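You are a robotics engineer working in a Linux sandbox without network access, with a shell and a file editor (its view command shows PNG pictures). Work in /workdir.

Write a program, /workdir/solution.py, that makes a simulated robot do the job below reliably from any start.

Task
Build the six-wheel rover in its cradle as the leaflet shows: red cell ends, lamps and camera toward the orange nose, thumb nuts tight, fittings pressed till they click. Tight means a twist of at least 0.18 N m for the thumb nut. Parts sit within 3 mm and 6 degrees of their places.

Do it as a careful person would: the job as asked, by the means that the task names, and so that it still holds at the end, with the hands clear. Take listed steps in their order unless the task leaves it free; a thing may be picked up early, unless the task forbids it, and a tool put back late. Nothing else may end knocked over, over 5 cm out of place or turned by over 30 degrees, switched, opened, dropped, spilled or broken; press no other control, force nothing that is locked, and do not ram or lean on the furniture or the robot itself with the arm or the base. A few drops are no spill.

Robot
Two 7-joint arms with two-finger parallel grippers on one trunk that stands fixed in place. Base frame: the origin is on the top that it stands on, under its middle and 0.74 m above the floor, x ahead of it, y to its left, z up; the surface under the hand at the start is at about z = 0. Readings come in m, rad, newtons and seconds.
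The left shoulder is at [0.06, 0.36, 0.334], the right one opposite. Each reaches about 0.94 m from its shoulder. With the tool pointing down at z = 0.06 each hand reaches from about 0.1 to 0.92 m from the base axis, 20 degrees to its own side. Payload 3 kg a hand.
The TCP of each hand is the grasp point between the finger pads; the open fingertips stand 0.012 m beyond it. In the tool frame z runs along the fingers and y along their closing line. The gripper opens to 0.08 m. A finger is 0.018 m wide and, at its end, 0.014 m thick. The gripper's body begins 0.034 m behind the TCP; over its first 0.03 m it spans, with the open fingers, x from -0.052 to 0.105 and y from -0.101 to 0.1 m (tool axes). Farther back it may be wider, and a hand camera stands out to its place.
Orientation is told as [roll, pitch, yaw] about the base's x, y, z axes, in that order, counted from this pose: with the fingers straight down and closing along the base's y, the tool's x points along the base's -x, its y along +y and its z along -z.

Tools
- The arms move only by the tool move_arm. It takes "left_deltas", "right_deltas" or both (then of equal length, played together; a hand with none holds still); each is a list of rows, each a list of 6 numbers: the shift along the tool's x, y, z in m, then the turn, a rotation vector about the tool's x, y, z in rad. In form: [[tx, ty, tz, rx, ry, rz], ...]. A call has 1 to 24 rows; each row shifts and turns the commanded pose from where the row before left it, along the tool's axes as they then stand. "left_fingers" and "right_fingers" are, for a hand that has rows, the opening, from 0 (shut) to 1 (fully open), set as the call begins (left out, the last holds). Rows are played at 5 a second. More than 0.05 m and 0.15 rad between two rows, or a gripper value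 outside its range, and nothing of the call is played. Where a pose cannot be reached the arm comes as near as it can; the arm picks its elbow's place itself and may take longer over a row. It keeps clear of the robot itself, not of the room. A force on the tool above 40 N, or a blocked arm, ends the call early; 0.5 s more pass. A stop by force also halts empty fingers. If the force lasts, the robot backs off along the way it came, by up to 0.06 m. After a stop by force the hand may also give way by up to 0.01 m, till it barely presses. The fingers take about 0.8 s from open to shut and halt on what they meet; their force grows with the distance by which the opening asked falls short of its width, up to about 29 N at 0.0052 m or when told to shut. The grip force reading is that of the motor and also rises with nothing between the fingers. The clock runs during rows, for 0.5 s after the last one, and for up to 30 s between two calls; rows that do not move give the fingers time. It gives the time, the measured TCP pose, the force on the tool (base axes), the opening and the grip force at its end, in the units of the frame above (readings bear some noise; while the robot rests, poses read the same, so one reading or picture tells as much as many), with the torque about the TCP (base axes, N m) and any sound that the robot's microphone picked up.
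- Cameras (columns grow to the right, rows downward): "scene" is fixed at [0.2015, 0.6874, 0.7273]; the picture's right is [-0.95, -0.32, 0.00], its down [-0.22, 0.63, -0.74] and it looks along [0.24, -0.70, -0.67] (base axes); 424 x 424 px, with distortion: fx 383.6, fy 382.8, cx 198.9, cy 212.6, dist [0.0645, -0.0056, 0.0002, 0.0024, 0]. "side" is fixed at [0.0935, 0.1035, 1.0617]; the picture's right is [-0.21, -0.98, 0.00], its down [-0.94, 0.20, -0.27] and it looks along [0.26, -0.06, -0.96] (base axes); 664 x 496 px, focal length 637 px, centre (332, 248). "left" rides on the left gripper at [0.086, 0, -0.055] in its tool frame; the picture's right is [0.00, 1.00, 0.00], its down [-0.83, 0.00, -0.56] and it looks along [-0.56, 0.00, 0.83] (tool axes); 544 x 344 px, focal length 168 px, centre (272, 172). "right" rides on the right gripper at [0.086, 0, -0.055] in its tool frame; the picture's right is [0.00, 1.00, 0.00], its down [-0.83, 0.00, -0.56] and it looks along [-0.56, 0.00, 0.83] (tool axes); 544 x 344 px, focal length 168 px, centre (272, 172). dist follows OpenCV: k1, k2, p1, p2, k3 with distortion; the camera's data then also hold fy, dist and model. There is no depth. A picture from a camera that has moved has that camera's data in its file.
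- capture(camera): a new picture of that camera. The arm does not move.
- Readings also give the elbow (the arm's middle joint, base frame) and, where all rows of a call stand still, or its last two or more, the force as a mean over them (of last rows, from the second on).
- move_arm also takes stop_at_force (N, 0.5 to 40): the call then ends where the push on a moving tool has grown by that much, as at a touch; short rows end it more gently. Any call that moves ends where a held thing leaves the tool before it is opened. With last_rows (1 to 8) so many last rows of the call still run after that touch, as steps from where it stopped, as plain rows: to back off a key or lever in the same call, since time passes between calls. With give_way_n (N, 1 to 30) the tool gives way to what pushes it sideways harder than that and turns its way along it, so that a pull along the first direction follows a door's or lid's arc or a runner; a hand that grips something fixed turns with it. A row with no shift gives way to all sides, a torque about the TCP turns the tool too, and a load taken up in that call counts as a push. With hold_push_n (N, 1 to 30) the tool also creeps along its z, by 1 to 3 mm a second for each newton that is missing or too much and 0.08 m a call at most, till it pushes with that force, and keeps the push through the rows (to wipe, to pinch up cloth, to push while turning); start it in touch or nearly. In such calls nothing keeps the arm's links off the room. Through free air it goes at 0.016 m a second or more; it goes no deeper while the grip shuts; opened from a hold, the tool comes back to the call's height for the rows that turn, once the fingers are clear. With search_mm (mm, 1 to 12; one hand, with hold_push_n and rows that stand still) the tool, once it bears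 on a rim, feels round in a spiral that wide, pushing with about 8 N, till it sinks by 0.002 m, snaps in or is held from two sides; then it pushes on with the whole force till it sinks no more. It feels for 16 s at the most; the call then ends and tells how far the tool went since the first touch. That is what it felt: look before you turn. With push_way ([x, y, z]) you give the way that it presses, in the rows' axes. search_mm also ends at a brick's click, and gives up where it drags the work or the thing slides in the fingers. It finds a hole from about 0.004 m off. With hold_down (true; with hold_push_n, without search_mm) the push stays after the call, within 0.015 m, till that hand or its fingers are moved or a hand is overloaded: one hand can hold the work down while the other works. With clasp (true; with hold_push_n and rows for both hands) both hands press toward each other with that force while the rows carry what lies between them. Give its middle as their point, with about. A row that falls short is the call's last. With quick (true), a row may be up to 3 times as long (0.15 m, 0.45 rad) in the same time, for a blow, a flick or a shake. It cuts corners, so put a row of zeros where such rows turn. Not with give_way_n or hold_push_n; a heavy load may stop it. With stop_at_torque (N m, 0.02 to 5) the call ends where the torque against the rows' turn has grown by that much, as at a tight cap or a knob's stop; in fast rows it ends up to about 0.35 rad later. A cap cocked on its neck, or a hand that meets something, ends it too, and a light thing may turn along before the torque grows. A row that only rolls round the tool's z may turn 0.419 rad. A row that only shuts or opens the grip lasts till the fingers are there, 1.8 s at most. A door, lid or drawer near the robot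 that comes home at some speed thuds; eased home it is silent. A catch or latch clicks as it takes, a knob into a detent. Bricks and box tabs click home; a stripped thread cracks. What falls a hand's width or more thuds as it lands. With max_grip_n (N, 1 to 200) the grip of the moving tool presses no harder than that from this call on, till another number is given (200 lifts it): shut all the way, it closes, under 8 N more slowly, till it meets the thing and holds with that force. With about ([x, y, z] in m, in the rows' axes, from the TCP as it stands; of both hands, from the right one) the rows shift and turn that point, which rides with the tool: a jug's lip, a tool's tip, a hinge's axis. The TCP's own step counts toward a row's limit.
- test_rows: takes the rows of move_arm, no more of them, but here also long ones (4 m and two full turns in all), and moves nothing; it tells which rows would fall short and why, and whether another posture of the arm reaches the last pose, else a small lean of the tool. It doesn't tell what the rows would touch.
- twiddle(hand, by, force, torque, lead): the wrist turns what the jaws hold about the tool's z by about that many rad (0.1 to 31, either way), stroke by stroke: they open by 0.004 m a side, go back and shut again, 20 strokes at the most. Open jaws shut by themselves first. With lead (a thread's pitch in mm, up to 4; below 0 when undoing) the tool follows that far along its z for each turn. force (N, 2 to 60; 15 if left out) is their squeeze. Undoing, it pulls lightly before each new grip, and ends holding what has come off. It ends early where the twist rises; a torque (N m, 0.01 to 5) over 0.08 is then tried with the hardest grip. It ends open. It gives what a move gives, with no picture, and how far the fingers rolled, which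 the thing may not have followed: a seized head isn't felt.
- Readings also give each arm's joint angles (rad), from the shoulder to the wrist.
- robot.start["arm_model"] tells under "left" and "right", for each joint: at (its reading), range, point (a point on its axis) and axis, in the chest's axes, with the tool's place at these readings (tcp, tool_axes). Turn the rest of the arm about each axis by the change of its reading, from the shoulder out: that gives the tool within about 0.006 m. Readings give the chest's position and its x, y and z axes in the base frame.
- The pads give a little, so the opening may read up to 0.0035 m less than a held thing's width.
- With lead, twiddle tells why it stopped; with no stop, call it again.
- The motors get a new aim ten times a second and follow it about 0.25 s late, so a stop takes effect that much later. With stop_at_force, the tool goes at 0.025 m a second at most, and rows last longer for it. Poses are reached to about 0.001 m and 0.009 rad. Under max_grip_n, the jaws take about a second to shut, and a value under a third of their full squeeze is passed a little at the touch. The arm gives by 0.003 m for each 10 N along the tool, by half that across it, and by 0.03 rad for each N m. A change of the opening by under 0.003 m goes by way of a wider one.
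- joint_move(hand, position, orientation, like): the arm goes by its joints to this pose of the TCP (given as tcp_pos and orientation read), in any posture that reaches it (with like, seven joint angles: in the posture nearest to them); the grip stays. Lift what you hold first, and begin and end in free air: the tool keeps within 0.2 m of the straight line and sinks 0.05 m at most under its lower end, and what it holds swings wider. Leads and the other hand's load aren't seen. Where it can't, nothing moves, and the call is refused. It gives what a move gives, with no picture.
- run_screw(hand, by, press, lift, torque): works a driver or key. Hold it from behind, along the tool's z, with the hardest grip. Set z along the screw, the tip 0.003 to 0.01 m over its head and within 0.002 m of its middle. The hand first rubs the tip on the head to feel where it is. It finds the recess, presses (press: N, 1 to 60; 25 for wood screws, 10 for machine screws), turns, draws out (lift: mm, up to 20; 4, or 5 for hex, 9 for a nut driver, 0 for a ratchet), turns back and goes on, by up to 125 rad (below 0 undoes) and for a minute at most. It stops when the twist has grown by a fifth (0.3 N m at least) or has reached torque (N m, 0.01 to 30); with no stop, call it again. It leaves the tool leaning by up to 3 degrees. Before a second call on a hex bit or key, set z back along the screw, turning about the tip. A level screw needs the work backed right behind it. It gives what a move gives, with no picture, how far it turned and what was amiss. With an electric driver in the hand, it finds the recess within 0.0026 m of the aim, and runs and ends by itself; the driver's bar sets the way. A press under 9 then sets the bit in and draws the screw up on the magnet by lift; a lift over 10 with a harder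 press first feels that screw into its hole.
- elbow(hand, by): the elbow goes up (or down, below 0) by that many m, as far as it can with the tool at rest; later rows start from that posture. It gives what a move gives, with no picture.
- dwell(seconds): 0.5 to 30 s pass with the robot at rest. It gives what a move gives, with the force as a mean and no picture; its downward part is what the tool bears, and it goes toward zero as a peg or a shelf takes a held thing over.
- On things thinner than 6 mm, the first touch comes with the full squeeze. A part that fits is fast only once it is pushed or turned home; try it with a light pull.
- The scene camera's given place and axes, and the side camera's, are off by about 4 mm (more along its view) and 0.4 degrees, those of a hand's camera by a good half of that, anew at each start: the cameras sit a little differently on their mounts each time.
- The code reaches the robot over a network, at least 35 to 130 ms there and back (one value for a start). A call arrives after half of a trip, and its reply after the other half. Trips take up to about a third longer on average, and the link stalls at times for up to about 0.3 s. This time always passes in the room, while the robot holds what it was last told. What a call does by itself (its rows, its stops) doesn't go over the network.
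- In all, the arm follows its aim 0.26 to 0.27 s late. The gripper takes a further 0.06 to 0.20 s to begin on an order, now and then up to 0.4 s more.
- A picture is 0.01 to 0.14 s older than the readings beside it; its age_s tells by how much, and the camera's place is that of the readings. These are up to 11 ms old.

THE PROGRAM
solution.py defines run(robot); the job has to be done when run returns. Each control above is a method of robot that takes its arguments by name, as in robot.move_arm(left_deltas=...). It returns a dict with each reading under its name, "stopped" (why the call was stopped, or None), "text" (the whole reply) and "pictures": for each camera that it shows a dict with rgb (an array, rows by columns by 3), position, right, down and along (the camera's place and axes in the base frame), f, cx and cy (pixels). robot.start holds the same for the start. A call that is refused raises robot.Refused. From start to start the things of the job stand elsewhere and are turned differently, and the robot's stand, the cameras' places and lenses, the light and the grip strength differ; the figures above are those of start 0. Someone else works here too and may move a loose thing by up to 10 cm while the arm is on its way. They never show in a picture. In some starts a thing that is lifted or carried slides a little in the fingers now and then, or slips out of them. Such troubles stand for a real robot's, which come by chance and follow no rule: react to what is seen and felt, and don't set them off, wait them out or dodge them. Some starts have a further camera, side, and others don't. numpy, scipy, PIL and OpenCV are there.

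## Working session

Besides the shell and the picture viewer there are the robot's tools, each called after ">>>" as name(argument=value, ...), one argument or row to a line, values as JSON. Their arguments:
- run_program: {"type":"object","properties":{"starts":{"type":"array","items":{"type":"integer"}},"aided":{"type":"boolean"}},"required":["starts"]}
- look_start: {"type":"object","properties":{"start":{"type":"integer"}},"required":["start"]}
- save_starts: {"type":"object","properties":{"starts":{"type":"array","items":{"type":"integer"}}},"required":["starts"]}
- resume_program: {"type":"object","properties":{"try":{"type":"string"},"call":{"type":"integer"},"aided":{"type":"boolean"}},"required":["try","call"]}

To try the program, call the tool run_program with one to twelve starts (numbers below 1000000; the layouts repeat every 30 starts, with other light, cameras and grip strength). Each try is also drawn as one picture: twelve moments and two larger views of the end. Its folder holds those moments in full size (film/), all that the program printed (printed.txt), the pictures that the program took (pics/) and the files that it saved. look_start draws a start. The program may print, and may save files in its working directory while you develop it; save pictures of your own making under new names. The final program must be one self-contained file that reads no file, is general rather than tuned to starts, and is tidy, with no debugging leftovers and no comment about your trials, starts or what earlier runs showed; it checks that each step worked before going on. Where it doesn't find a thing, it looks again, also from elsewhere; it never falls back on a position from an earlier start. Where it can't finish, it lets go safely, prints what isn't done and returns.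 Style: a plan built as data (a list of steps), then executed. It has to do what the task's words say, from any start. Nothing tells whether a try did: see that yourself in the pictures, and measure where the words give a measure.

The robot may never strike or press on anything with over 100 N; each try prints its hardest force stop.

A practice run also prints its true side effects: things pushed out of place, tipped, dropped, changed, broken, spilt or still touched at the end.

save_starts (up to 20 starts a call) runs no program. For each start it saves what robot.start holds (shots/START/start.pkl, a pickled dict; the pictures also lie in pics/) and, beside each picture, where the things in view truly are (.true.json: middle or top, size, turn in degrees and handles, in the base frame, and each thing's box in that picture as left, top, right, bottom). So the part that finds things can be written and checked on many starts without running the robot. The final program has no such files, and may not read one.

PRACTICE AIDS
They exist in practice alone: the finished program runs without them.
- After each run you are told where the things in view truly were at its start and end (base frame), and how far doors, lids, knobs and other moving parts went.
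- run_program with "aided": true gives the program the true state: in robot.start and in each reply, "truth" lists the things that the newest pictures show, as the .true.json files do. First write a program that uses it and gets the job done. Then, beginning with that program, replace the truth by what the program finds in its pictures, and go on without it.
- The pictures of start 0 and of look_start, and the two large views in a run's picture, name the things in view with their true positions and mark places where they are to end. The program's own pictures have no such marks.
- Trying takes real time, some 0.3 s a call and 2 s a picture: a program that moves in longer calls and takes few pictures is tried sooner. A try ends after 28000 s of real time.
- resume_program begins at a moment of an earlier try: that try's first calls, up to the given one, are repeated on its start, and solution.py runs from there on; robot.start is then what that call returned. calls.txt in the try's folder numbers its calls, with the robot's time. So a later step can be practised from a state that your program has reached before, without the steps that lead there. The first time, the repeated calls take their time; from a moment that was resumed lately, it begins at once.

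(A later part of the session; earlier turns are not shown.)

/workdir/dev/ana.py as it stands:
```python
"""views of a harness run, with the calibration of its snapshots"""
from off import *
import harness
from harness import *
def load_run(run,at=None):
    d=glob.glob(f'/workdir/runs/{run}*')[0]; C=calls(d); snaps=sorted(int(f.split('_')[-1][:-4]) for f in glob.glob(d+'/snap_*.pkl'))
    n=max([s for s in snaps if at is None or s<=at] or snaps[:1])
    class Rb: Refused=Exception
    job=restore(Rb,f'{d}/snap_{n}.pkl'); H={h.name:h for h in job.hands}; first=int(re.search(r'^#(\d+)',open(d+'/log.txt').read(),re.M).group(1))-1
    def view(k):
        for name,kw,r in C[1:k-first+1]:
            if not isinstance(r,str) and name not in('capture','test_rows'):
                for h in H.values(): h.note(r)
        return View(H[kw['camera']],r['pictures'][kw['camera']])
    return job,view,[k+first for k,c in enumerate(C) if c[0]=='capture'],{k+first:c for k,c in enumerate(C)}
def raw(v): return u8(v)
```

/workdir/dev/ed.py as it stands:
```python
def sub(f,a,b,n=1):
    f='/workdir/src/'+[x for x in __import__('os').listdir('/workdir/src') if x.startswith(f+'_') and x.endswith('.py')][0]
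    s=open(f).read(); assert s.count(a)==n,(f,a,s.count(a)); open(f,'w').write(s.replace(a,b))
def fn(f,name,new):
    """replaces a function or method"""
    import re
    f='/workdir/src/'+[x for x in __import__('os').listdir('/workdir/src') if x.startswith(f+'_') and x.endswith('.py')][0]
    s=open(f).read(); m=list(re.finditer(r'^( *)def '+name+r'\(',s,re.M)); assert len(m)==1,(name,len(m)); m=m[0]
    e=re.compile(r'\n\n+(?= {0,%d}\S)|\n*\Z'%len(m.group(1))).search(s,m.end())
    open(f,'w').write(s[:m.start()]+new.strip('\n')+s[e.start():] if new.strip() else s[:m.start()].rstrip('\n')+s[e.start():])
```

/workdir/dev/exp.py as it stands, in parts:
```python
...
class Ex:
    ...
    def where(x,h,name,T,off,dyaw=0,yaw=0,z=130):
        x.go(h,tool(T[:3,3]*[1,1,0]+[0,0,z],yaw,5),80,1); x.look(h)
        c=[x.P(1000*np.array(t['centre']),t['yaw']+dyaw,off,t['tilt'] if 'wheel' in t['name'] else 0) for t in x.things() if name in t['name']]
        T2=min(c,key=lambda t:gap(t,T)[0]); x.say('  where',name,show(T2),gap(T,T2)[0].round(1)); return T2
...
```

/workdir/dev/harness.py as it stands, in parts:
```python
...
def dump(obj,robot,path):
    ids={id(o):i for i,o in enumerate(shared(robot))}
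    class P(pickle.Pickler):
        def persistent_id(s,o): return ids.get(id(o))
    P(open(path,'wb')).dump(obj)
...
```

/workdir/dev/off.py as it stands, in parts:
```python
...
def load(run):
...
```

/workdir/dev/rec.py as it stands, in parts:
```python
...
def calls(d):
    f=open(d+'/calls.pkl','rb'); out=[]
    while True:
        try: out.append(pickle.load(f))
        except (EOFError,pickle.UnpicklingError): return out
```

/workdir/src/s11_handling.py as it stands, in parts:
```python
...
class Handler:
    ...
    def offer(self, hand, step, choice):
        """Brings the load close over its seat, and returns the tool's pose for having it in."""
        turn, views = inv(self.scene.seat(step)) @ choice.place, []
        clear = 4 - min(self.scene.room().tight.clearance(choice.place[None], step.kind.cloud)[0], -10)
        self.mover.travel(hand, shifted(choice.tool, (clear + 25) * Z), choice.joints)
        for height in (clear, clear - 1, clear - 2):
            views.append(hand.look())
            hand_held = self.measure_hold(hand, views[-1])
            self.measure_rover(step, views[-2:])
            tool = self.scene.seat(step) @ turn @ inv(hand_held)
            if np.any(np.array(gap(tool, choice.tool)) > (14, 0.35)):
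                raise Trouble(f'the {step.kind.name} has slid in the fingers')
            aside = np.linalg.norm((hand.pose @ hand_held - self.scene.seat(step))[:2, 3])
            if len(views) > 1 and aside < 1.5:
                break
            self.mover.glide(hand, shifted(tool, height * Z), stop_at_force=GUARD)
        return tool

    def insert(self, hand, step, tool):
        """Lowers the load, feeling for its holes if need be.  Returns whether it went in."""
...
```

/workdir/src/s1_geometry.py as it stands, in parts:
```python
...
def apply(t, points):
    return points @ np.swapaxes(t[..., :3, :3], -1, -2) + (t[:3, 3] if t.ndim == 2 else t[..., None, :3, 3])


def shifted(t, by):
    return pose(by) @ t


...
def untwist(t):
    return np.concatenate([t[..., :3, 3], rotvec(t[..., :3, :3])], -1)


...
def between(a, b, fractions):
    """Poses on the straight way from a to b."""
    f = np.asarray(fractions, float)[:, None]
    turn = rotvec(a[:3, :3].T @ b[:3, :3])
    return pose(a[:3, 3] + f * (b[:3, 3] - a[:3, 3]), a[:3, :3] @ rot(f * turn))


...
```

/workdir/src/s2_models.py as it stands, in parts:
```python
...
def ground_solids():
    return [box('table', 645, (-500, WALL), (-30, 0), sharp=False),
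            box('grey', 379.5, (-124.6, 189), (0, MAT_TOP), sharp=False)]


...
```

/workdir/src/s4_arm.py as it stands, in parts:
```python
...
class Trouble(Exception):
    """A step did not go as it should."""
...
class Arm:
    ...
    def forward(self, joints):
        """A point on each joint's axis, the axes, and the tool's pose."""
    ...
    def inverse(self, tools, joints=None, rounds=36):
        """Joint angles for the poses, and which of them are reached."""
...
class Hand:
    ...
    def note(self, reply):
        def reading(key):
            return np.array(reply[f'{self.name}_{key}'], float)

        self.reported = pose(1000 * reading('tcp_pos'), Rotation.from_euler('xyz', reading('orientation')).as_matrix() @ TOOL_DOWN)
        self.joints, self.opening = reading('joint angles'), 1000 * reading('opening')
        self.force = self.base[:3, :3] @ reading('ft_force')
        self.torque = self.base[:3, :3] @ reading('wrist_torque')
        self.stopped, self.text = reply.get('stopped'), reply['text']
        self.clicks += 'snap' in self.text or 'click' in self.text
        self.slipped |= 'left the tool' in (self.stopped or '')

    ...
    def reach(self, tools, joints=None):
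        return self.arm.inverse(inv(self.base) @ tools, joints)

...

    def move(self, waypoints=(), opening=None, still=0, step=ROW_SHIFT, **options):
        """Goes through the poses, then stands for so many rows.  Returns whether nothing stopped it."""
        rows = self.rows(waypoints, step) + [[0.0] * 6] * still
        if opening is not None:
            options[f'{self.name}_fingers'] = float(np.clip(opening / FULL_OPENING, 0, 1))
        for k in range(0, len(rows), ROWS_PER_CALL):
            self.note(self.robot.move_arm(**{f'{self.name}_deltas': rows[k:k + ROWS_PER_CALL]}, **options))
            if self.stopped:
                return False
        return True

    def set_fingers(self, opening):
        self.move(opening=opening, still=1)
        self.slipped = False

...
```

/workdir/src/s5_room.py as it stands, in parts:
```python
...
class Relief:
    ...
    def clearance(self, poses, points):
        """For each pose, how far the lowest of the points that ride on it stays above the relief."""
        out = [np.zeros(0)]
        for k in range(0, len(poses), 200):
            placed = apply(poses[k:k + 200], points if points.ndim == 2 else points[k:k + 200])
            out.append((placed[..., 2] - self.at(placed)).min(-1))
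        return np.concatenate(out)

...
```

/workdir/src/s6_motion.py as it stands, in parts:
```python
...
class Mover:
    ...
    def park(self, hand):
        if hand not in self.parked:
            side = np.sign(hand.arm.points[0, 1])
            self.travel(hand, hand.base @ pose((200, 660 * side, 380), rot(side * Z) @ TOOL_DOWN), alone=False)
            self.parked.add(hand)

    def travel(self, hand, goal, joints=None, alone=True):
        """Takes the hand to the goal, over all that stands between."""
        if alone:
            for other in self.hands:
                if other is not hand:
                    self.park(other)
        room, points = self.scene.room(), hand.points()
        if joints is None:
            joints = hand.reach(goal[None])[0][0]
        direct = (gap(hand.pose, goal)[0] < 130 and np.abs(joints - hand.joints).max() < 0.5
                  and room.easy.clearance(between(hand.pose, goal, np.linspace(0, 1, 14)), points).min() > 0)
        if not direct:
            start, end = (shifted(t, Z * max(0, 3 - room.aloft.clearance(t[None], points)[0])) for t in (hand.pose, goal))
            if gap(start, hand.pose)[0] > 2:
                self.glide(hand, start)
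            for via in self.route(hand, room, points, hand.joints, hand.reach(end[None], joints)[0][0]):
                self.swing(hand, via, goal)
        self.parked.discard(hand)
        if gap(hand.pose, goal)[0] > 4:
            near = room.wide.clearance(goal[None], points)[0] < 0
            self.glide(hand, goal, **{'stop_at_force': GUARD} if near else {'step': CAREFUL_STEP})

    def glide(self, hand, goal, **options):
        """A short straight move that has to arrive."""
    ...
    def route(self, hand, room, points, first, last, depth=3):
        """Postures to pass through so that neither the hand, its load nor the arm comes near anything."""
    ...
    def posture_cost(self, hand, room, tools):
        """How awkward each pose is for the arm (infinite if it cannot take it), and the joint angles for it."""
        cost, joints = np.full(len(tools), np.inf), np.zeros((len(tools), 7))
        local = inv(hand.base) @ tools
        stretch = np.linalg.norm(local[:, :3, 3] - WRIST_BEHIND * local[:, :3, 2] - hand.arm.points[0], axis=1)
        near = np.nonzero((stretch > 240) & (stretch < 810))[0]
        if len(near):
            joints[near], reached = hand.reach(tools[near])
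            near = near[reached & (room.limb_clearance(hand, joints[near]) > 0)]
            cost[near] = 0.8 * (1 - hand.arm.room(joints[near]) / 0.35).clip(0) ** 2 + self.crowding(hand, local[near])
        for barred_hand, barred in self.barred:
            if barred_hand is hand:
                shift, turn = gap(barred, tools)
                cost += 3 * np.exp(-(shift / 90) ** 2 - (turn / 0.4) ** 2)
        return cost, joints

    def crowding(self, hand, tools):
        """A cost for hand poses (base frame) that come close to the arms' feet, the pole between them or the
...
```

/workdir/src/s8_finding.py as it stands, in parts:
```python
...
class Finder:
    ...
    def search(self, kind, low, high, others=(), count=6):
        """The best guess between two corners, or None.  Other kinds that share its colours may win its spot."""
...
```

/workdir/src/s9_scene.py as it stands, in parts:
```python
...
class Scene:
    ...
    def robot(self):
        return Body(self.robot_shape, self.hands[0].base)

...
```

```bash
cd /workdir; python - <<'E'
import pickle,re,collections
out,rj=pickle.load(open('runs/026_start11/tests.pkl','rb'))
c=collections.Counter(re.sub(r'row [\d, ]+|[\d.]+ (m|rad)','',t) for _,t,_ in out)
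for k,v in c.most_common(): print(v,k)
print(out[3][1])
E
```

```text
82 every row is in reach
71 left hand would fall short: (: the arm would meet the other arm; short by  and ; no clear posture reaches the last pose from here)
9 left hand would fall short: (: the arm would meet the robot's body; short by  and ; no clear posture reaches the last pose from here)
2 left hand would fall short: (: the arm is stretched; short by  and ; no clear posture reaches the last pose from here)
2 left hand would fall short: (: the arm would meet the other arm; short by  and ; no clear posture reaches the last pose from here; it does with the tool turned by [-0.244, 0.035, -0.07] rad about the base axes)
1 left hand would fall short: (: the arm is stretched; short by  and ; no clear posture reaches the last pose from here; it does with the tool turned by [-0.454, 0.157, 0.192] rad about the base axes)
1 left hand would fall short: (: the arm would meet the other arm; short by  and ; no clear posture reaches the last pose from here; it does with the tool turned by [-0.227, 0.122, 0.052] rad about the base axes)
1 left hand would fall short: (: the arm would meet the robot's body; short by  and ; no clear posture reaches the last pose from here; it does with the tool turned by [-0.035, 0.262, -0.017] rad about the base axes)
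1 left hand would fall short: (: the arm would meet the other arm; short by  and ; no clear posture reaches the last pose from here; it does with the tool turned by [-0.489, 0.14, 0.087] rad about the base axes)
1 left hand would fall short: (: the arm would meet the other arm; short by  and ; no clear posture reaches the last pose from here; it does with the tool turned by [-0.192, 0.192, 0.035] rad about the base axes)
1 left hand would fall short: (: the arm would meet the robot's body; short by  and ; no clear posture reaches the last pose from here; it does with the tool turned by [-0.471, 0.157, 0.14] rad about the base axes)
1 left hand would fall short: (: the arm would meet the other arm; short by  and ; no clear posture reaches the last pose from here; it does with the tool turned by [-0.506, -0.122, -0.052] rad about the base axes)
1 left hand would fall short: (: the arm would meet the other arm; short by  and ; no clear posture reaches the last pose from here; it does with the tool turned by [-0.244, 0.07, -0.035] rad about the base axes)
1 left hand would fall short: (: the arm would meet the other arm; short by  and ; no clear posture reaches the last pose from here; it does with the tool turned by [-0.227, 0.122, -0.07] rad about the base axes)
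1 left hand would fall short: (: the arm would meet the other arm; short by  and ; no clear posture reaches the last pose from here; it does with the tool turned by [-0.244, -0.017, -0.087] rad about the base axes)
1 left hand would fall short: (: the arm would meet the other arm; short by  and ; no clear posture reaches the last pose from here; it does with the tool turned by [-0.506, 0.157, 0.0] rad about the base axes)
1 left hand would fall short: (: the arm would meet the other arm; short by  and ; no clear posture reaches the last pose from here; it does with the tool turned by [0.157, 0.489, -0.14] rad about the base axes)
1 left hand would fall short: (: the arm would meet the robot's body; short by  and ; no clear posture reaches the last pose from here; it does with the tool turned by [-0.14, 0.489, -0.14] rad about the base axes)
1 left hand would fall short: (: the arm would meet the other arm; short by  and ; no clear posture reaches the last pose from here; it does with the tool turned by [-0.122, 0.209, -0.07] rad about the base axes)
1 left hand would fall short: (: the arm would meet the other arm; short by  and ; no clear posture reaches the last pose from here; it does with the tool turned by [-0.262, -0.035, 0.017] rad about the base axes)
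1 left hand would fall short: (: the arm is stretched; short by  and ; no clear posture reaches the last pose from here; it does with the tool turned by [-0.436, -0.262, 0.105] rad about the base axes)
1 left hand would fall short: (: the arm would meet the other arm; short by  and ; no clear posture reaches the last pose from here; it does with the tool turned by [-0.506, 0.087, 0.105] rad about the base axes)
1 left hand would fall short: (: the arm would meet the robot's body; short by  and ; no clear posture reaches the last pose from here; it does with the tool turned by [-0.367, 0.262, 0.262] rad about the base axes)
1 left hand would fall short: (: the arm would meet the other arm; short by  and ; no clear posture reaches the last pose from here; it does with the tool turned by [-0.227, -0.087, -0.105] rad about the base axes)
1 left hand would fall short: (: the arm is stretched; short by  and ; no clear posture reaches the last pose from here; it does with the tool turned by [-0.471, 0.0, 0.209] rad about the base axes)
1 left hand would fall short: (: the arm would meet the other arm; short by  and ; no clear posture reaches the last pose from here; it does with the tool turned by [-0.506, 0.122, -0.035] rad about the base axes)
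1 left hand would fall short: (: the arm would meet the other arm; short by  and ; no clear posture reaches the last pose from here; it does with the tool turned by [-0.262, 0.0, -0.017] rad about the base axes)
1 left hand would fall short: (: the arm would meet the robot's body; short by  and ; no clear posture reaches the last pose from here; it does with the tool turned by [-0.244, 0.367, -0.279] rad about the base axes)
1 left hand would fall short: (: the arm would meet the robot's body; short by  and ; no clear posture reaches the last pose from here; it does with the tool turned by [-0.175, 0.175, 0.07] rad about the base axes)
1 left hand would fall short: (: the arm would meet the other arm; short by  and ; no clear posture reaches the last pose from here; it does with the tool turned by [0.105, 0.227, 0.052] rad about the base axes)
1 left hand would fall short: (: the arm would meet the other arm; short by  and ; no clear posture reaches the last pose from here; it does with the tool turned by [-0.367, 0.314, 0.192] rad about the base axes)
1 left hand would fall short: (: the arm would meet the other arm; short by  and ; no clear posture reaches the last pose from here; it does with the tool turned by [-0.489, 0.157, -0.087] rad about the base axes)
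1 left hand would fall short: (: the arm would meet the robot's body; short by  and ; no clear posture reaches the last pose from here; it does with the tool turned by [-0.332, 0.401, -0.087] rad about the base axes)
1 left hand would fall short: (: the arm would meet the other arm; short by  and ; no clear posture reaches the last pose from here; it does with the tool turned by [-0.192, 0.175, 0.052] rad about the base axes)
1 left hand would fall short: (: the arm would meet the robot's body; short by  and ; no clear posture reaches the last pose from here; it does with the tool turned by [-0.262, 0.035, 0.035] rad about the base axes)
1 left hand would fall short: (: the arm would meet the robot's body; short by  and ; no clear posture reaches the last pose from here; it does with the tool turned by [-0.506, 0.105, 0.105] rad about the base axes)
1 left hand would fall short: (: the arm would meet the other arm; short by  and ; no clear posture reaches the last pose from here; it does with the tool turned by [-0.471, -0.122, -0.192] rad about the base axes)
1 left hand would fall short: (: the arm would meet the other arm; short by  and ; no clear posture reaches the last pose from here; it does with the tool turned by [-0.401, 0.332, -0.035] rad about the base axes)
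1 left hand would fall short: (: the arm would meet the other arm; short by  and ; no clear posture reaches the last pose from here; it does with the tool turned by [-0.244, -0.07, 0.017] rad about the base axes)
1 left hand would fall short: (: the arm would meet the other arm; short by  and ; no clear posture reaches the last pose from here; it does with the tool turned by [-0.192, -0.157, 0.035] rad about the base axes)
1 left hand would fall short: (: the arm would meet the other arm; short by  and ; no clear posture reaches the last pose from here; it does with the tool turned by [-0.454, 0.052, -0.244] rad about the base axes)
1 left hand would fall short: (: the arm would meet the other arm; short by  and ; no clear posture reaches the last pose from here; it does with the tool turned by [-0.454, 0.052, -0.262] rad about the base axes)
1 left hand would fall short: (: the arm would meet the other arm; short by  and ; no clear posture reaches the last pose from here; it does with the tool turned by [-0.401, 0.332, -0.07] rad about the base axes)
1 left hand would fall short: (: the arm is stretched; short by  and ; no clear posture reaches the last pose from here; it does with the tool turned by [-0.471, 0.0, 0.227] rad about the base axes)
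1 left hand would fall short: (: the arm would meet the other arm; short by  and ; no clear posture reaches the last pose from here; it does with the tool turned by [-0.454, -0.227, -0.122] rad about the base axes)
1 left hand would fall short: (: the arm would meet the other arm; short by  and ; no clear posture reaches the last pose from here; it does with the tool turned by [-0.367, 0.384, -0.07] rad about the base axes)
1 left hand would fall short: (: the arm would meet the other arm; short by  and ; no clear posture reaches the last pose from here; it does with the tool turned by [-0.262, 0.436, -0.14] rad about the base axes)
1 left hand would fall short: (: the arm would meet the other arm; short by  and ; no clear posture reaches the last pose from here; it does with the tool turned by [-0.489, 0.017, -0.209] rad about the base axes)
1 left hand would fall short: (: the arm would meet the other arm; short by  and ; no clear posture reaches the last pose from here; it does with the tool turned by [-0.227, 0.122, -0.035] rad about the base axes)
1 left hand would fall short: (: the arm would meet the robot's body; short by  and ; no clear posture reaches the last pose from here; it does with the tool turned by [-0.157, 0.192, 0.052] rad about the base axes)
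1 left hand would fall short: (: the arm would meet the other arm; short by  and ; no clear posture reaches the last pose from here; it does with the tool turned by [-0.489, 0.035, -0.175] rad about the base axes)
1 left hand would fall short: (: the arm would meet the other arm; short by  and ; no clear posture reaches the last pose from here; it does with the tool turned by [-0.436, 0.017, -0.297] rad about the base axes)
1 left hand would fall short: (: the arm would meet the other arm; short by  and ; no clear posture reaches the last pose from here; it does with the tool turned by [-0.384, 0.349, 0.0] rad about the base axes)
1 left hand would fall short: (: the arm would meet the other arm; short by  and ; no clear posture reaches the last pose from here; it does with the tool turned by [-0.454, 0.122, -0.209] rad about the base axes)
1 left hand would fall short: (: the arm would meet the other arm; short by  and ; no clear posture reaches the last pose from here; it does with the tool turned by [-0.489, -0.122, 0.122] rad about the base axes)
1 left hand would fall short: (: the arm would meet the other arm; short by  and ; no clear posture reaches the last pose from here; it does with the tool turned by [-0.436, 0.052, -0.279] rad about the base axes)
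1 left hand would fall short: (: the arm would meet the robot's body; short by  and ; no clear posture reaches the last pose from here; it does with the tool turned by [-0.244, 0.017, 0.087] rad about the base axes)
1 left hand would fall short: (: the arm would meet the other arm; short by  and ; no clear posture reaches the last pose from here; it does with the tool turned by [-0.262, 0.035, -0.017] rad about the base axes)
1 left hand would fall short: (: the arm would meet the other arm; short by  and ; no clear posture reaches the last pose from here; it does with the tool turned by [-0.489, 0.175, 0.087] rad about the base axes)
1 left hand would fall short: (: the arm would meet the other arm; short by  and ; no clear posture reaches the last pose from here; it does with the tool turned by [-0.244, -0.07, -0.017] rad about the base axes)
1 left hand would fall short: (: the arm would meet the other arm; short by  and ; no clear posture reaches the last pose from here; it does with the tool turned by [-0.489, 0.175, -0.017] rad about the base axes)
1 left hand would fall short: (: the arm would meet the other arm; short by  and ; no clear posture reaches the last pose from here; it does with the tool turned by [-0.262, -0.017, 0.035] rad about the base axes)
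1 left hand would fall short: (: the arm would meet the other arm; short by  and ; no clear posture reaches the last pose from here; it does with the tool turned by [0.192, 0.157, 0.07] rad about the base axes)
1 left hand would fall short: (: the arm would meet the other arm; short by  and ; no clear posture reaches the last pose from here; it does with the tool turned by [0.192, 0.175, 0.035] rad about the base axes)
1 left hand would fall short: (: the arm would meet the other arm; short by  and ; no clear posture reaches the last pose from here; it does with the tool turned by [-0.157, 0.209, -0.035] rad about the base axes)
1 left hand would fall short: (: the arm would meet the other arm; short by  and ; no clear posture reaches the last pose from here; it does with the tool turned by [-0.244, 0.087, 0.0] rad about the base axes)
1 left hand would fall short: (: the arm would meet the other arm; short by  and ; no clear posture reaches the last pose from here; it does with the tool turned by [-0.524, 0.0, 0.017] rad about the base axes)
1 left hand would fall short: (: the arm would meet the other arm; short by  and ; no clear posture reaches the last pose from here; it does with the tool turned by [-0.489, -0.157, 0.0] rad about the base axes)
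1 left hand would fall short: (: the arm would meet the other arm; short by  and ; no clear posture reaches the last pose from here; it does with the tool turned by [-0.209, -0.157, -0.052] rad about the base axes)
1 left hand would fall short: (: the arm would meet the other arm; short by  and ; no clear posture reaches the last pose from here; it does with the tool turned by [-0.227, -0.122, -0.052] rad about the base axes)
1 left hand would fall short: (: the arm would meet the other arm; short by  and ; no clear posture reaches the last pose from here; it does with the tool turned by [-0.244, 0.087, -0.052] rad about the base axes)
1 left hand would fall short: (: the arm would meet the other arm; short by  and ; no clear posture reaches the last pose from here; it does with the tool turned by [-0.262, -0.07, -0.017] rad about the base axes)
1 left hand would fall short: (: the arm would meet the other arm; short by  and ; no clear posture reaches the last pose from here; it does with the tool turned by [-0.506, -0.122, -0.07] rad about the base axes)
1 left hand would fall short: (: the arm would meet the robot's body; short by  and ; no clear posture reaches the last pose from here; it does with the tool turned by [-0.157, 0.489, -0.122] rad about the base axes)
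1 left hand would fall short: (: the arm would meet the robot's body; short by  and ; no clear posture reaches the last pose from here; it does with the tool turned by [-0.017, 0.454, -0.244] rad about the base axes)
1 left hand would fall short: (: the arm would meet the other arm; short by  and ; no clear posture reaches the last pose from here; it does with the tool turned by [-0.07, 0.489, 0.175] rad about the base axes)
1 left hand would fall short: (: the arm would meet the robot's body; short by  and ; no clear posture reaches the last pose from here; it does with the tool turned by [-0.052, 0.262, -0.035] rad about the base axes)
1 left hand would fall short: (: the arm would meet the robot's body; short by  and ; no clear posture reaches the last pose from here; it does with the tool turned by [0.087, 0.227, -0.105] rad about the base axes)
1 left hand would fall short: (: the arm would meet the other arm; short by  and ; no clear posture reaches the last pose from here; it does with the tool turned by [-0.07, 0.227, 0.105] rad about the base axes)
1 left hand would fall short: (: the arm is stretched; short by  and ; no clear posture reaches the last pose from here; it does with the tool turned by [-0.506, -0.087, 0.122] rad about the base axes)
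1 left hand would fall short: (: the arm would meet the other arm; short by  and ; no clear posture reaches the last pose from here; it does with the tool turned by [-0.436, -0.279, 0.07] rad about the base axes)
1 left hand would fall short: (: the arm would meet the robot's body; short by  and ; no clear posture reaches the last pose from here; it does with the tool turned by [-0.14, 0.209, -0.035] rad about the base axes)
1 left hand would fall short: (: the arm would meet the other arm; short by  and ; no clear posture reaches the last pose from here; it does with the tool turned by [-0.419, -0.314, -0.017] rad about the base axes)
1 left hand would fall short: (: the arm would meet the robot's body; short by  and ; no clear posture reaches the last pose from here; it does with the tool turned by [0.017, 0.227, -0.14] rad about the base axes)
1 left hand would fall short: (: the arm would meet the other arm; short by  and ; no clear posture reaches the last pose from here; it does with the tool turned by [-0.436, 0.297, 0.035] rad about the base axes)
1 left hand would fall short: (: the arm would meet the other arm; short by  and ; no clear posture reaches the last pose from here; it does with the tool turned by [-0.244, 0.035, 0.07] rad about the base axes)
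1 left hand would fall short: (: the arm would meet the other arm; short by  and ; no clear posture reaches the last pose from here; it does with the tool turned by [-0.035, 0.244, -0.087] rad about the base axes)
1 left hand would fall short: (: the arm would meet the robot's body; short by  and ; no clear posture reaches the last pose from here; it does with the tool turned by [-0.14, 0.436, -0.262] rad about the base axes)
1 left hand would fall short: (: the arm would meet the robot's body; short by  and ; no clear posture reaches the last pose from here; it does with the tool turned by [0.017, 0.244, -0.087] rad about the base axes)
1 left hand would fall short: (: the arm would meet the other arm; short by  and ; no clear posture reaches the last pose from here; it does with the tool turned by [-0.419, 0.244, 0.209] rad about the base axes)
1 left hand would fall short: (: the arm would meet the other arm; short by  and ; no clear posture reaches the last pose from here; it does with the tool turned by [-0.262, 0.017, 0.035] rad about the base axes)
1 left hand would fall short: (: the arm would meet the other arm; short by  and ; no clear posture reaches the last pose from here; it does with the tool turned by [-0.332, 0.401, 0.0] rad about the base axes)
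1 left hand would fall short: (: the arm would meet the other arm; short by  and ; no clear posture reaches the last pose from here; it does with the tool turned by [-0.367, 0.279, 0.244] rad about the base axes)
1 left hand would fall short: (: the arm would meet the other arm; short by  and ; no clear posture reaches the last pose from here; it does with the tool turned by [-0.419, 0.192, -0.262] rad about the base axes)
1 left hand would fall short: (: the arm would meet the other arm; short by  and ; no clear posture reaches the last pose from here; it does with the tool turned by [-0.384, 0.262, -0.227] rad about the base axes)
1 left hand would fall short: (: the arm would meet the other arm; short by  and ; no clear posture reaches the last pose from here; it does with the tool turned by [-0.209, 0.105, -0.105] rad about the base axes)
1 left hand would fall short: (: the arm would meet the other arm; short by  and ; no clear posture reaches the last pose from here; it does with the tool turned by [-0.454, 0.227, -0.087] rad about the base axes)
1 left hand would fall short: (: the arm would meet the other arm; short by  and ; no clear posture reaches the last pose from here; it does with the tool turned by [-0.436, 0.279, -0.017] rad about the base axes)
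1 left hand would fall short: (: the arm would meet the other arm; short by  and ; no clear posture reaches the last pose from here; it does with the tool turned by [-0.367, 0.332, -0.192] rad about the base axes)
1 left hand would fall short: (: the arm would meet the robot's body; short by  and ; no clear posture reaches the last pose from here; it does with the tool turned by [-0.227, 0.122, 0.087] rad about the base axes)
1 left hand would fall short: (: the arm would meet the robot's body; short by  and ; no clear posture reaches the last pose from here; it does with the tool turned by [-0.192, 0.157, 0.07] rad about the base axes)
1 left hand would fall short: (: the arm would meet the other arm; short by  and ; no clear posture reaches the last pose from here; it does with the tool turned by [-0.314, 0.384, -0.157] rad about the base axes)
1 left hand would fall short: (: the arm would meet the robot's body; short by  and ; no clear posture reaches the last pose from here; it does with the tool turned by [-0.419, 0.227, -0.209] rad about the base axes)
1 left hand would fall short: (: the arm would meet the other arm; short by  and ; no clear posture reaches the last pose from here; it does with the tool turned by [-0.489, 0.105, -0.157] rad about the base axes)
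1 left hand would fall short: (: the arm would meet the other arm; short by  and ; no clear posture reaches the last pose from here; it does with the tool turned by [0.052, 0.262, -0.035] rad about the base axes)
1 left hand would fall short: (: the arm would meet the other arm; short by  and ; no clear posture reaches the last pose from here; it does with the tool turned by [-0.297, 0.349, 0.262] rad about the base axes)
1 left hand would fall short: (: the arm would meet the other arm; short by  and ; no clear posture reaches the last pose from here; it does with the tool turned by [-0.314, 0.401, -0.14] rad about the base axes)
1 left hand would fall short: (: the arm would meet the robot's body; short by  and ; no clear posture reaches the last pose from here; it does with the tool turned by [-0.175, 0.489, 0.0] rad about the base axes)
1 left hand would fall short: (: the arm would meet the other arm; short by  and ; no clear posture reaches the last pose from here; it does with the tool turned by [-0.14, 0.209, 0.035] rad about the base axes)
left hand would fall short: row 19, 20, 21, 22, 23, 24 (row 19: the arm would meet the robot's body; short by 0.007 m and 0.0 rad; no clear posture reaches the last pose from here)
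```

```bash
cd /workdir/dev; cat > t34.py <<'E'
from ana import *
job,view,pics,C=load_run('024_start11',135); L,R=job.hands
out,rj=pickle.load(open('../runs/026_start11/tests.pkl','rb'))
RP=R.arm.forward(rj[None])[0][0]; print(RP.round()); 
D=[]
for P,t,q in out:
    m=re.search(r'\(row (\d+): (.*?); short by ([\d.]+) m',t)
    if m and 'meet' not in m.group(2): continue
    k=int(m.group(1))-1 if m else 23
    j=q[None]
    for T in P[max(k-8,0):k+1:4]: j,ok=L.arm.inverse(T[None],j)
    D.append((P[k],j[0],0 if not m else 1 if 'other' in m.group(2) else 2,1000*float(m.group(3)) if m else 0))
pickle.dump((D,RP),open('/tmp/D.pkl','wb'))
T=np.array([d[0] for d in D]); Q=np.array([d[1] for d in D]); c=np.array([d[2] for d in D]); sh=np.array([d[3] for d in D])
LP=L.arm.forward(Q)[0]; print((apply(inv(T),LP)[:,3:]).mean(0).round())
def seg(a,b): return a[...,None,:]+np.linspace(0,1,25)[:,None]*(b-a)[...,None,:]
tp=lambda x,y,z:apply(T,np.array([[x,y,z]],float))[:,0]
A={'fore':seg(LP[:,3],LP[:,5]),'wrist':seg(LP[:,5],tp(0,0,-207)),'hand':seg(tp(0,0,-207),tp(0,0,-60)),'tip':seg(tp(0,0,-60),tp(0,0,0)),'palm':seg(tp(0,-80,-70),tp(0,80,-70)),'cam':seg(tp(0,0,-55),tp(86,0,-55))}
B={'col':seg(np.array([60,-360,0.]),np.array([60,-360,334.])),'upper':seg(RP[1],RP[3])}
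for cl in (1,2,0):
    for a in A:
        for b in B:
            d=np.linalg.norm(A[a][:,:,None]-B[b],axis=-1).min((1,2))[c==cl]
            if b=='col' or a in('fore','wrist'): print(cl,a,b,np.percentile(d,[0,10,50,90,100]).round())
print(np.percentile(sh[c>0],[0,50,100]))
E
python t34.py
```

```text
[[  60. -360.  334.]
 [  60. -360.  334.]
 [ -35. -173.  570.]
 [  -9. -229.  625.]
 [ 161. -581.  586.]
 [ 161. -581.  586.]
 [ 200. -660.  479.]]
[[  95.  -79. -400.]
 [  21.  -18. -207.]
 [  21.  -18. -207.]
 [  -0.   -0. -100.]]
1 fore col [198. 208. 225. 252. 271.]
1 fore upper [194. 208. 225. 252. 267.]
1 wrist col [176. 185. 194. 227. 267.]
1 wrist upper [181. 187. 196. 227. 267.]
1 hand col [159. 185. 194. 228. 268.]
1 tip col [150. 187. 216. 244. 269.]
1 palm col [ 82. 124. 177. 223. 246.]
1 cam col [ 97. 144. 204. 243. 270.]
2 fore col [194. 202. 224. 264. 290.]
2 fore upper [201. 210. 232. 290. 306.]
2 wrist col [175. 189. 208. 224. 235.]
2 wrist upper [191. 197. 215. 233. 252.]
2 hand col [149. 159. 193. 198. 209.]
2 tip col [125. 139. 185. 202. 208.]
2 palm col [105. 115. 127. 152. 210.]
2 cam col [116. 124. 189. 201. 209.]
0 fore col [197. 223. 261. 303. 350.]
0 fore upper [216. 230. 269. 313. 361.]
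0 wrist col [191. 209. 244. 292. 350.]
0 wrist upper [188. 214. 254. 297. 362.]
0 hand col [166. 186. 223. 259. 300.]
0 tip col [143. 170. 216. 251. 272.]
0 palm col [119. 138. 190. 233. 300.]
0 cam col [125. 152. 213. 248. 297.]
[ 3. 10. 15.]
```

```bash
cd /workdir/dev; cat > t35.py <<'E'
from ana import *
from scipy.optimize import least_squares
job,view,pics,C=load_run('024_start11',135); L,R=job.hands
D,RP=pickle.load(open('/tmp/D.pkl','rb'))
T=np.array([d[0] for d in D]); Q=np.array([d[1] for d in D]); c=np.array([d[2] for d in D]); sh=np.array([d[3] for d in D])
LP,AX,_=L.arm.forward(Q); tp=lambda x,y,z:apply(T,np.array([[x,y,z]],float))[:,0]
def seg(a,b,n=9): return a[...,None,:]+np.linspace(0,1,n)[:,None]*(b-a)[...,None,:]
def m1(x):
    o=RP[0]+x[:3]
    d=lambda P:np.linalg.norm(P-o,axis=-1).min(-1)
    return np.min([d(seg(LP[:,3],LP[:,5]))-x[3],d(seg(LP[:,5]+x[4]*AX[:,5],LP[:,5]+x[5]*AX[:,5]))-x[6],d(seg(tp(0,0,-x[7]),tp(0,0,-100)))-x[8]],0)
def m2(x):
    d=lambda P:np.linalg.norm((P-RP[0])[...,:2]-x[:2],axis=-1).min(-1)
    return np.min([d(seg(tp(0,-x[2],-70),tp(0,x[2],-70)))-x[3],d(seg(tp(0,0,-207),tp(0,0,-60)))-x[4],d(tp(86,0,-55)[:,None])-x[5],d(tp(0,0,0)[:,None])-x[6]],0)
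for f,cl,x0 in ((m1,1,[60,30,0,140,-30,30,150,240,150.]),(m2,2,[0,0,60,120,150,120,100.])):
    def res(x): m=f(x); return np.r_[np.where(c==cl,m+sh*0.7,np.minimum(m+sh,0)),0.03*(x-x0)]
    r=least_squares(res,x0,loss='soft_l1',f_scale=3); print(r.x.round(),np.percentile(r.fun[:len(c)][c==cl],[0,10,25,50,75,90,100]).round(),np.sort(r.fun[:len(c)][c!=cl])[:5].round())
old=np.array([job.mover.crowding(L,T)]).ravel(); print([np.percentile(old[c==k],[0,25,50,75,100]).round(2) for k in (0,1,2)])
E
python t35.py
```

```text
[  18.    2.    7.  140. -109.   30.  110.  238.  177.] [-13.  -7.  -3.   0.   4.   7.  39.] [-11. -10. -10.  -8.  -6.]
[ 11.   7.  69. 125. 145. 108. 100.] [-19.  -6.  -0.   3.   5.   6.   8.] [-34. -16.  -9.  -7.  -5.]
[array([0.  , 0.  , 0.  , 0.19, 1.88]), array([0.  , 0.12, 1.2 , 1.78, 6.77]), array([0.79, 1.08, 1.26, 1.7 , 3.58])]
```

```bash
cd /workdir; grep -h -i "short\|reach" runs/*/log.txt | grep -v "^!!\|test" | sed 's/.*op [0-9.]* //' | sed 's/[0-9][0-9.]*/N/g' | sort | uniq -c | sort -rn | head -5 | cut -c1-260; cd dev; cat >> t35.py <<'E'
def m3(x):
    o=RP[0]+(x[0],0,x[1]); d=lambda P:np.linalg.norm(P-o,axis=-1).min(-1)
    return np.min([d(seg(LP[:,5]+x[2]*AX[:,5],LP[:,5]-x[2]*AX[:,5],2))-x[3],d(seg(tp(0,0,-210),tp(0,0,-70),3))-x[4]],0)
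x0=[18,5,50,150,177.]
def res(x): m=m3(x); return np.r_[np.where(c==1,m+sh*0.7,np.minimum(m+sh,0)),0.03*(x-x0)]
r=least_squares(res,x0,loss='soft_l1',f_scale=3); m=m3(r.x); print(r.x.round(),[np.percentile(m[c==k],[0,10,25,50,75,90,100]).round() for k in (0,1)])
E
python t35.py | tail -1
```

```text
     84 reach [ True]
      5 (-N, -N, N) N right hand would fall short: row N, N (row N: the arm would meet the other arm; short by N m and N rad; no clear posture reaches the last pose from here) 
      3 left hand out of reach, approached as far as the arm can: row N (row N: joint N, N at its end (N is at the shoulder); short by N m and N rad)
      2 (N, -N, N) N right hand would fall short: row N (row N: the arm would meet the robot's body; short by N m and N rad; no clear posture reaches the last pose from here; it does with the tool turned by [N, N, N] rad about the base axes) 
      2 (N, -N, N) N right hand would fall short: row N (row N: the arm would meet the robot's body; short by N m and N rad; no clear posture reaches the last pose from here) 
[ 18.   1. 112. 109. 182.] [array([ -9.,   1.,  21.,  35.,  61.,  79., 134.]), array([-24., -14., -10.,  -6.,  -2.,   3.,  32.])]
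```

```bash
cd /workdir/dev; cat > e1.py <<'E'
from ed import *
sub('s2',"box('grey', 379.5, (-124.6, 189), (0, MAT_TOP), sharp=False)","box('grey', 380, (-125, 195), (0, MAT_TOP), sharp=False)")
fn('s4','swing','')
fn('s4','rows','''
    def divided(self, waypoints, step):
        """The poses, a row apart, on the way from the hand through the waypoints."""
        poses = [self.pose]
        for goal in waypoints:
            shift, turn = gap(poses[-1], goal)
            n = int(np.ceil(max(shift / step, turn / ROW_TURN, 1e-6)))
            poses += list(between(poses[-1], goal, np.arange(1, n + 1) / n))
        return poses
''')
fn('s4','move','''
    def move(self, waypoints=(), opening=None, still=0, step=ROW_SHIFT, **options):
        """Goes through the poses, then stands for so many rows.  Returns whether it neither was stopped nor fell short."""
        poses = self.divided(waypoints, step)
        poses = np.array(poses + poses[-1:] * still)
        rows = (untwist(inv(poses[:-1]) @ poses[1:]) / [1000, 1000, 1000, 1, 1, 1]).tolist()
        if opening is not None:
            options[f'{self.name}_fingers'] = float(np.clip(opening / FULL_OPENING, 0, 1))
        for k in range(0, len(rows), ROWS_PER_CALL):
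            self.note(self.robot.move_arm(**{f'{self.name}_deltas': rows[k:k + ROWS_PER_CALL]}, **options))
            if self.stopped:
                return False
        return True
''')
sub('s4',"""        self.stopped, self.text = reply.get('stopped'), reply['text']
""","""        self.text = reply['text']
        self.stopped = reply.get('stopped') or reply.get(f'{self.name} hand out of reach, approached as far as the arm can')
""")
fn('s6','travel','''
    def travel(self, hand, goal, joints=None, alone=True):
        """Takes the hand to the goal, over all that stands between."""
        if alone:
            for other in self.hands:
                if other is not hand:
                    self.park(other)
        self.parked.discard(hand)
        room, points = self.scene.room(), hand.points()
        if joints is None:
            joints = hand.reach(goal[None])[0][0]
        direct = (gap(hand.pose, goal)[0] < 130 and np.abs(joints - hand.joints).max() < 0.5
                  and room.easy.clearance(between(hand.pose, goal, np.linspace(0, 1, 14)), points).min() > 0)
        if not direct:
            start, end = (shifted(t, Z * max(0, 3 - room.aloft.clearance(t[None], points)[0])) for t in (hand.pose, goal))
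            if gap(start, hand.pose)[0] > 2:
                self.glide(hand, [start])
            postures = self.route(hand, room, points, hand.joints, hand.reach(end[None], joints)[0][0])
            self.glide(hand, [*hand.track(postures)[:-1], end])
        if gap(hand.pose, goal)[0] > 3:
            near = room.wide.clearance(goal[None], points)[0] < 0
            self.glide(hand, [goal], **{'stop_at_force': GUARD} if near else {'step': CAREFUL_STEP})
''')
fn('s6','glide','''
    def glide(self, hand, waypoints, **options):
        """A move that has to arrive."""
        if not hand.move(waypoints, **options):
            if not hand.slipped:
                self.barred.append((hand, waypoints[-1]))
            raise Trouble(f'the {hand.name} hand did not arrive ({hand.stopped})')
''')
fn('s6','swing','')
sub('s6',"self.crowding(hand, local[near])","self.crowding(hand, joints[near])")
fn('s6','crowding','''
    def crowding(self, hand, joints):
        """A cost for postures that bring the hand close to the arms' feet, the pole between them or the shoulder
        of the arm that waits."""
        points, axes, tools = hand.arm.forward(joints)
        balls = apply(tools, np.array([[0, 0, -70], [0, 0, -140], [0, 0, -210], [0, 0, 0], [0, 70, -70], [0, -70, -70], [86, 0, -55.0]]))
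        columns = [(each.arm.points[0, :2], 100) for each in self.hands] + [(np.zeros(2), 65)]
        spares = [np.linalg.norm(balls[..., :2] - at, axis=2) - (62, 55, 62, 20, 45, 45, 30) - r for at, r in columns]
        wrist = np.concatenate([balls[:, :3]] + [points[:, 5:6] + 110 * side * axes[:, 5:6] for side in BOTH], 1)
        spares.append(np.linalg.norm(wrist - hand.arm.points[0] * (1, -1, 1) - 18 * X, axis=2) - (186, 186, 186, 112, 112))
        return 0.8 * (1 - np.concatenate(spares, 1).min(1) / 25).clip(0) ** 2
''')
sub('s4','''    def divided(self''','''    def track(self, postures):
        """Poses, at most a row apart, that the tool passes when the joints go evenly through the postures."""
        stops = [self.joints, *postures]
        tools = self.base @ self.arm.forward(np.concatenate([np.linspace(a, b, 200) for a, b in zip(stops, stops[1:])]))[2]
        shifts, turns = gap(tools[:-1], tools[1:])
        rows = np.cumsum(np.maximum(shifts / ROW_SHIFT, turns / ROW_TURN)) * 1.12
        return tools[1:][np.searchsorted(rows, np.linspace(0, rows[-1], int(rows[-1]) + 2)[1:])]

    def divided(self''')
sub('s11',"self.mover.glide(hand, shifted(tool, height * Z), stop_at_force=GUARD)","self.mover.glide(hand, [shifted(tool, height * Z)], stop_at_force=GUARD)")
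E
python e1.py; grep -h "out of reach" ../runs/*/log.txt | head -2 | cut -c1-300; python - <<'E'
import pickle,glob,sys
sys.path.insert(0,'/workdir/dev')
from rec import calls
import subprocess
f=subprocess.getoutput("grep -l 'out of reach' /workdir/runs/*/log.txt | head -1")
for c in calls(f[:-8]):
    if not isinstance(c[2],str) and 'out of reach' in c[2].get('text',''): print([k for k in c[2] if not k.startswith(('left_','right_'))], c[2]['stopped']); break
E
```

```text
#11 t=351.9 move_arm left=8 -> [367.0, 193.1, 156.0] F [0.3, -0.4, 0.2] op 23.8 left hand out of reach, approached as far as the arm can: row 5 (row 5: joint 3, 7 at its end (1 is at the shoulder); short by 0.006 m and 0.017 rad)
#12 t=352.7 move_arm left=4 -> [363.2, 178.2, 140.5] F [0.1, -0.7, -0.5] op 23.8 left hand out of reach, approached as far as the arm can: row 1 (row 1: joint 3, 7 at its end (1 is at the shoulder); short by 0.012 m and 0.035 rad)
['stopped', 'text', 'time_s', 'left hand out of reach, approached as far as the arm can', "left joints allow a turn about the tool's z of", 'chest position', 'chest axes', 'truth', 'pictures'] None
```

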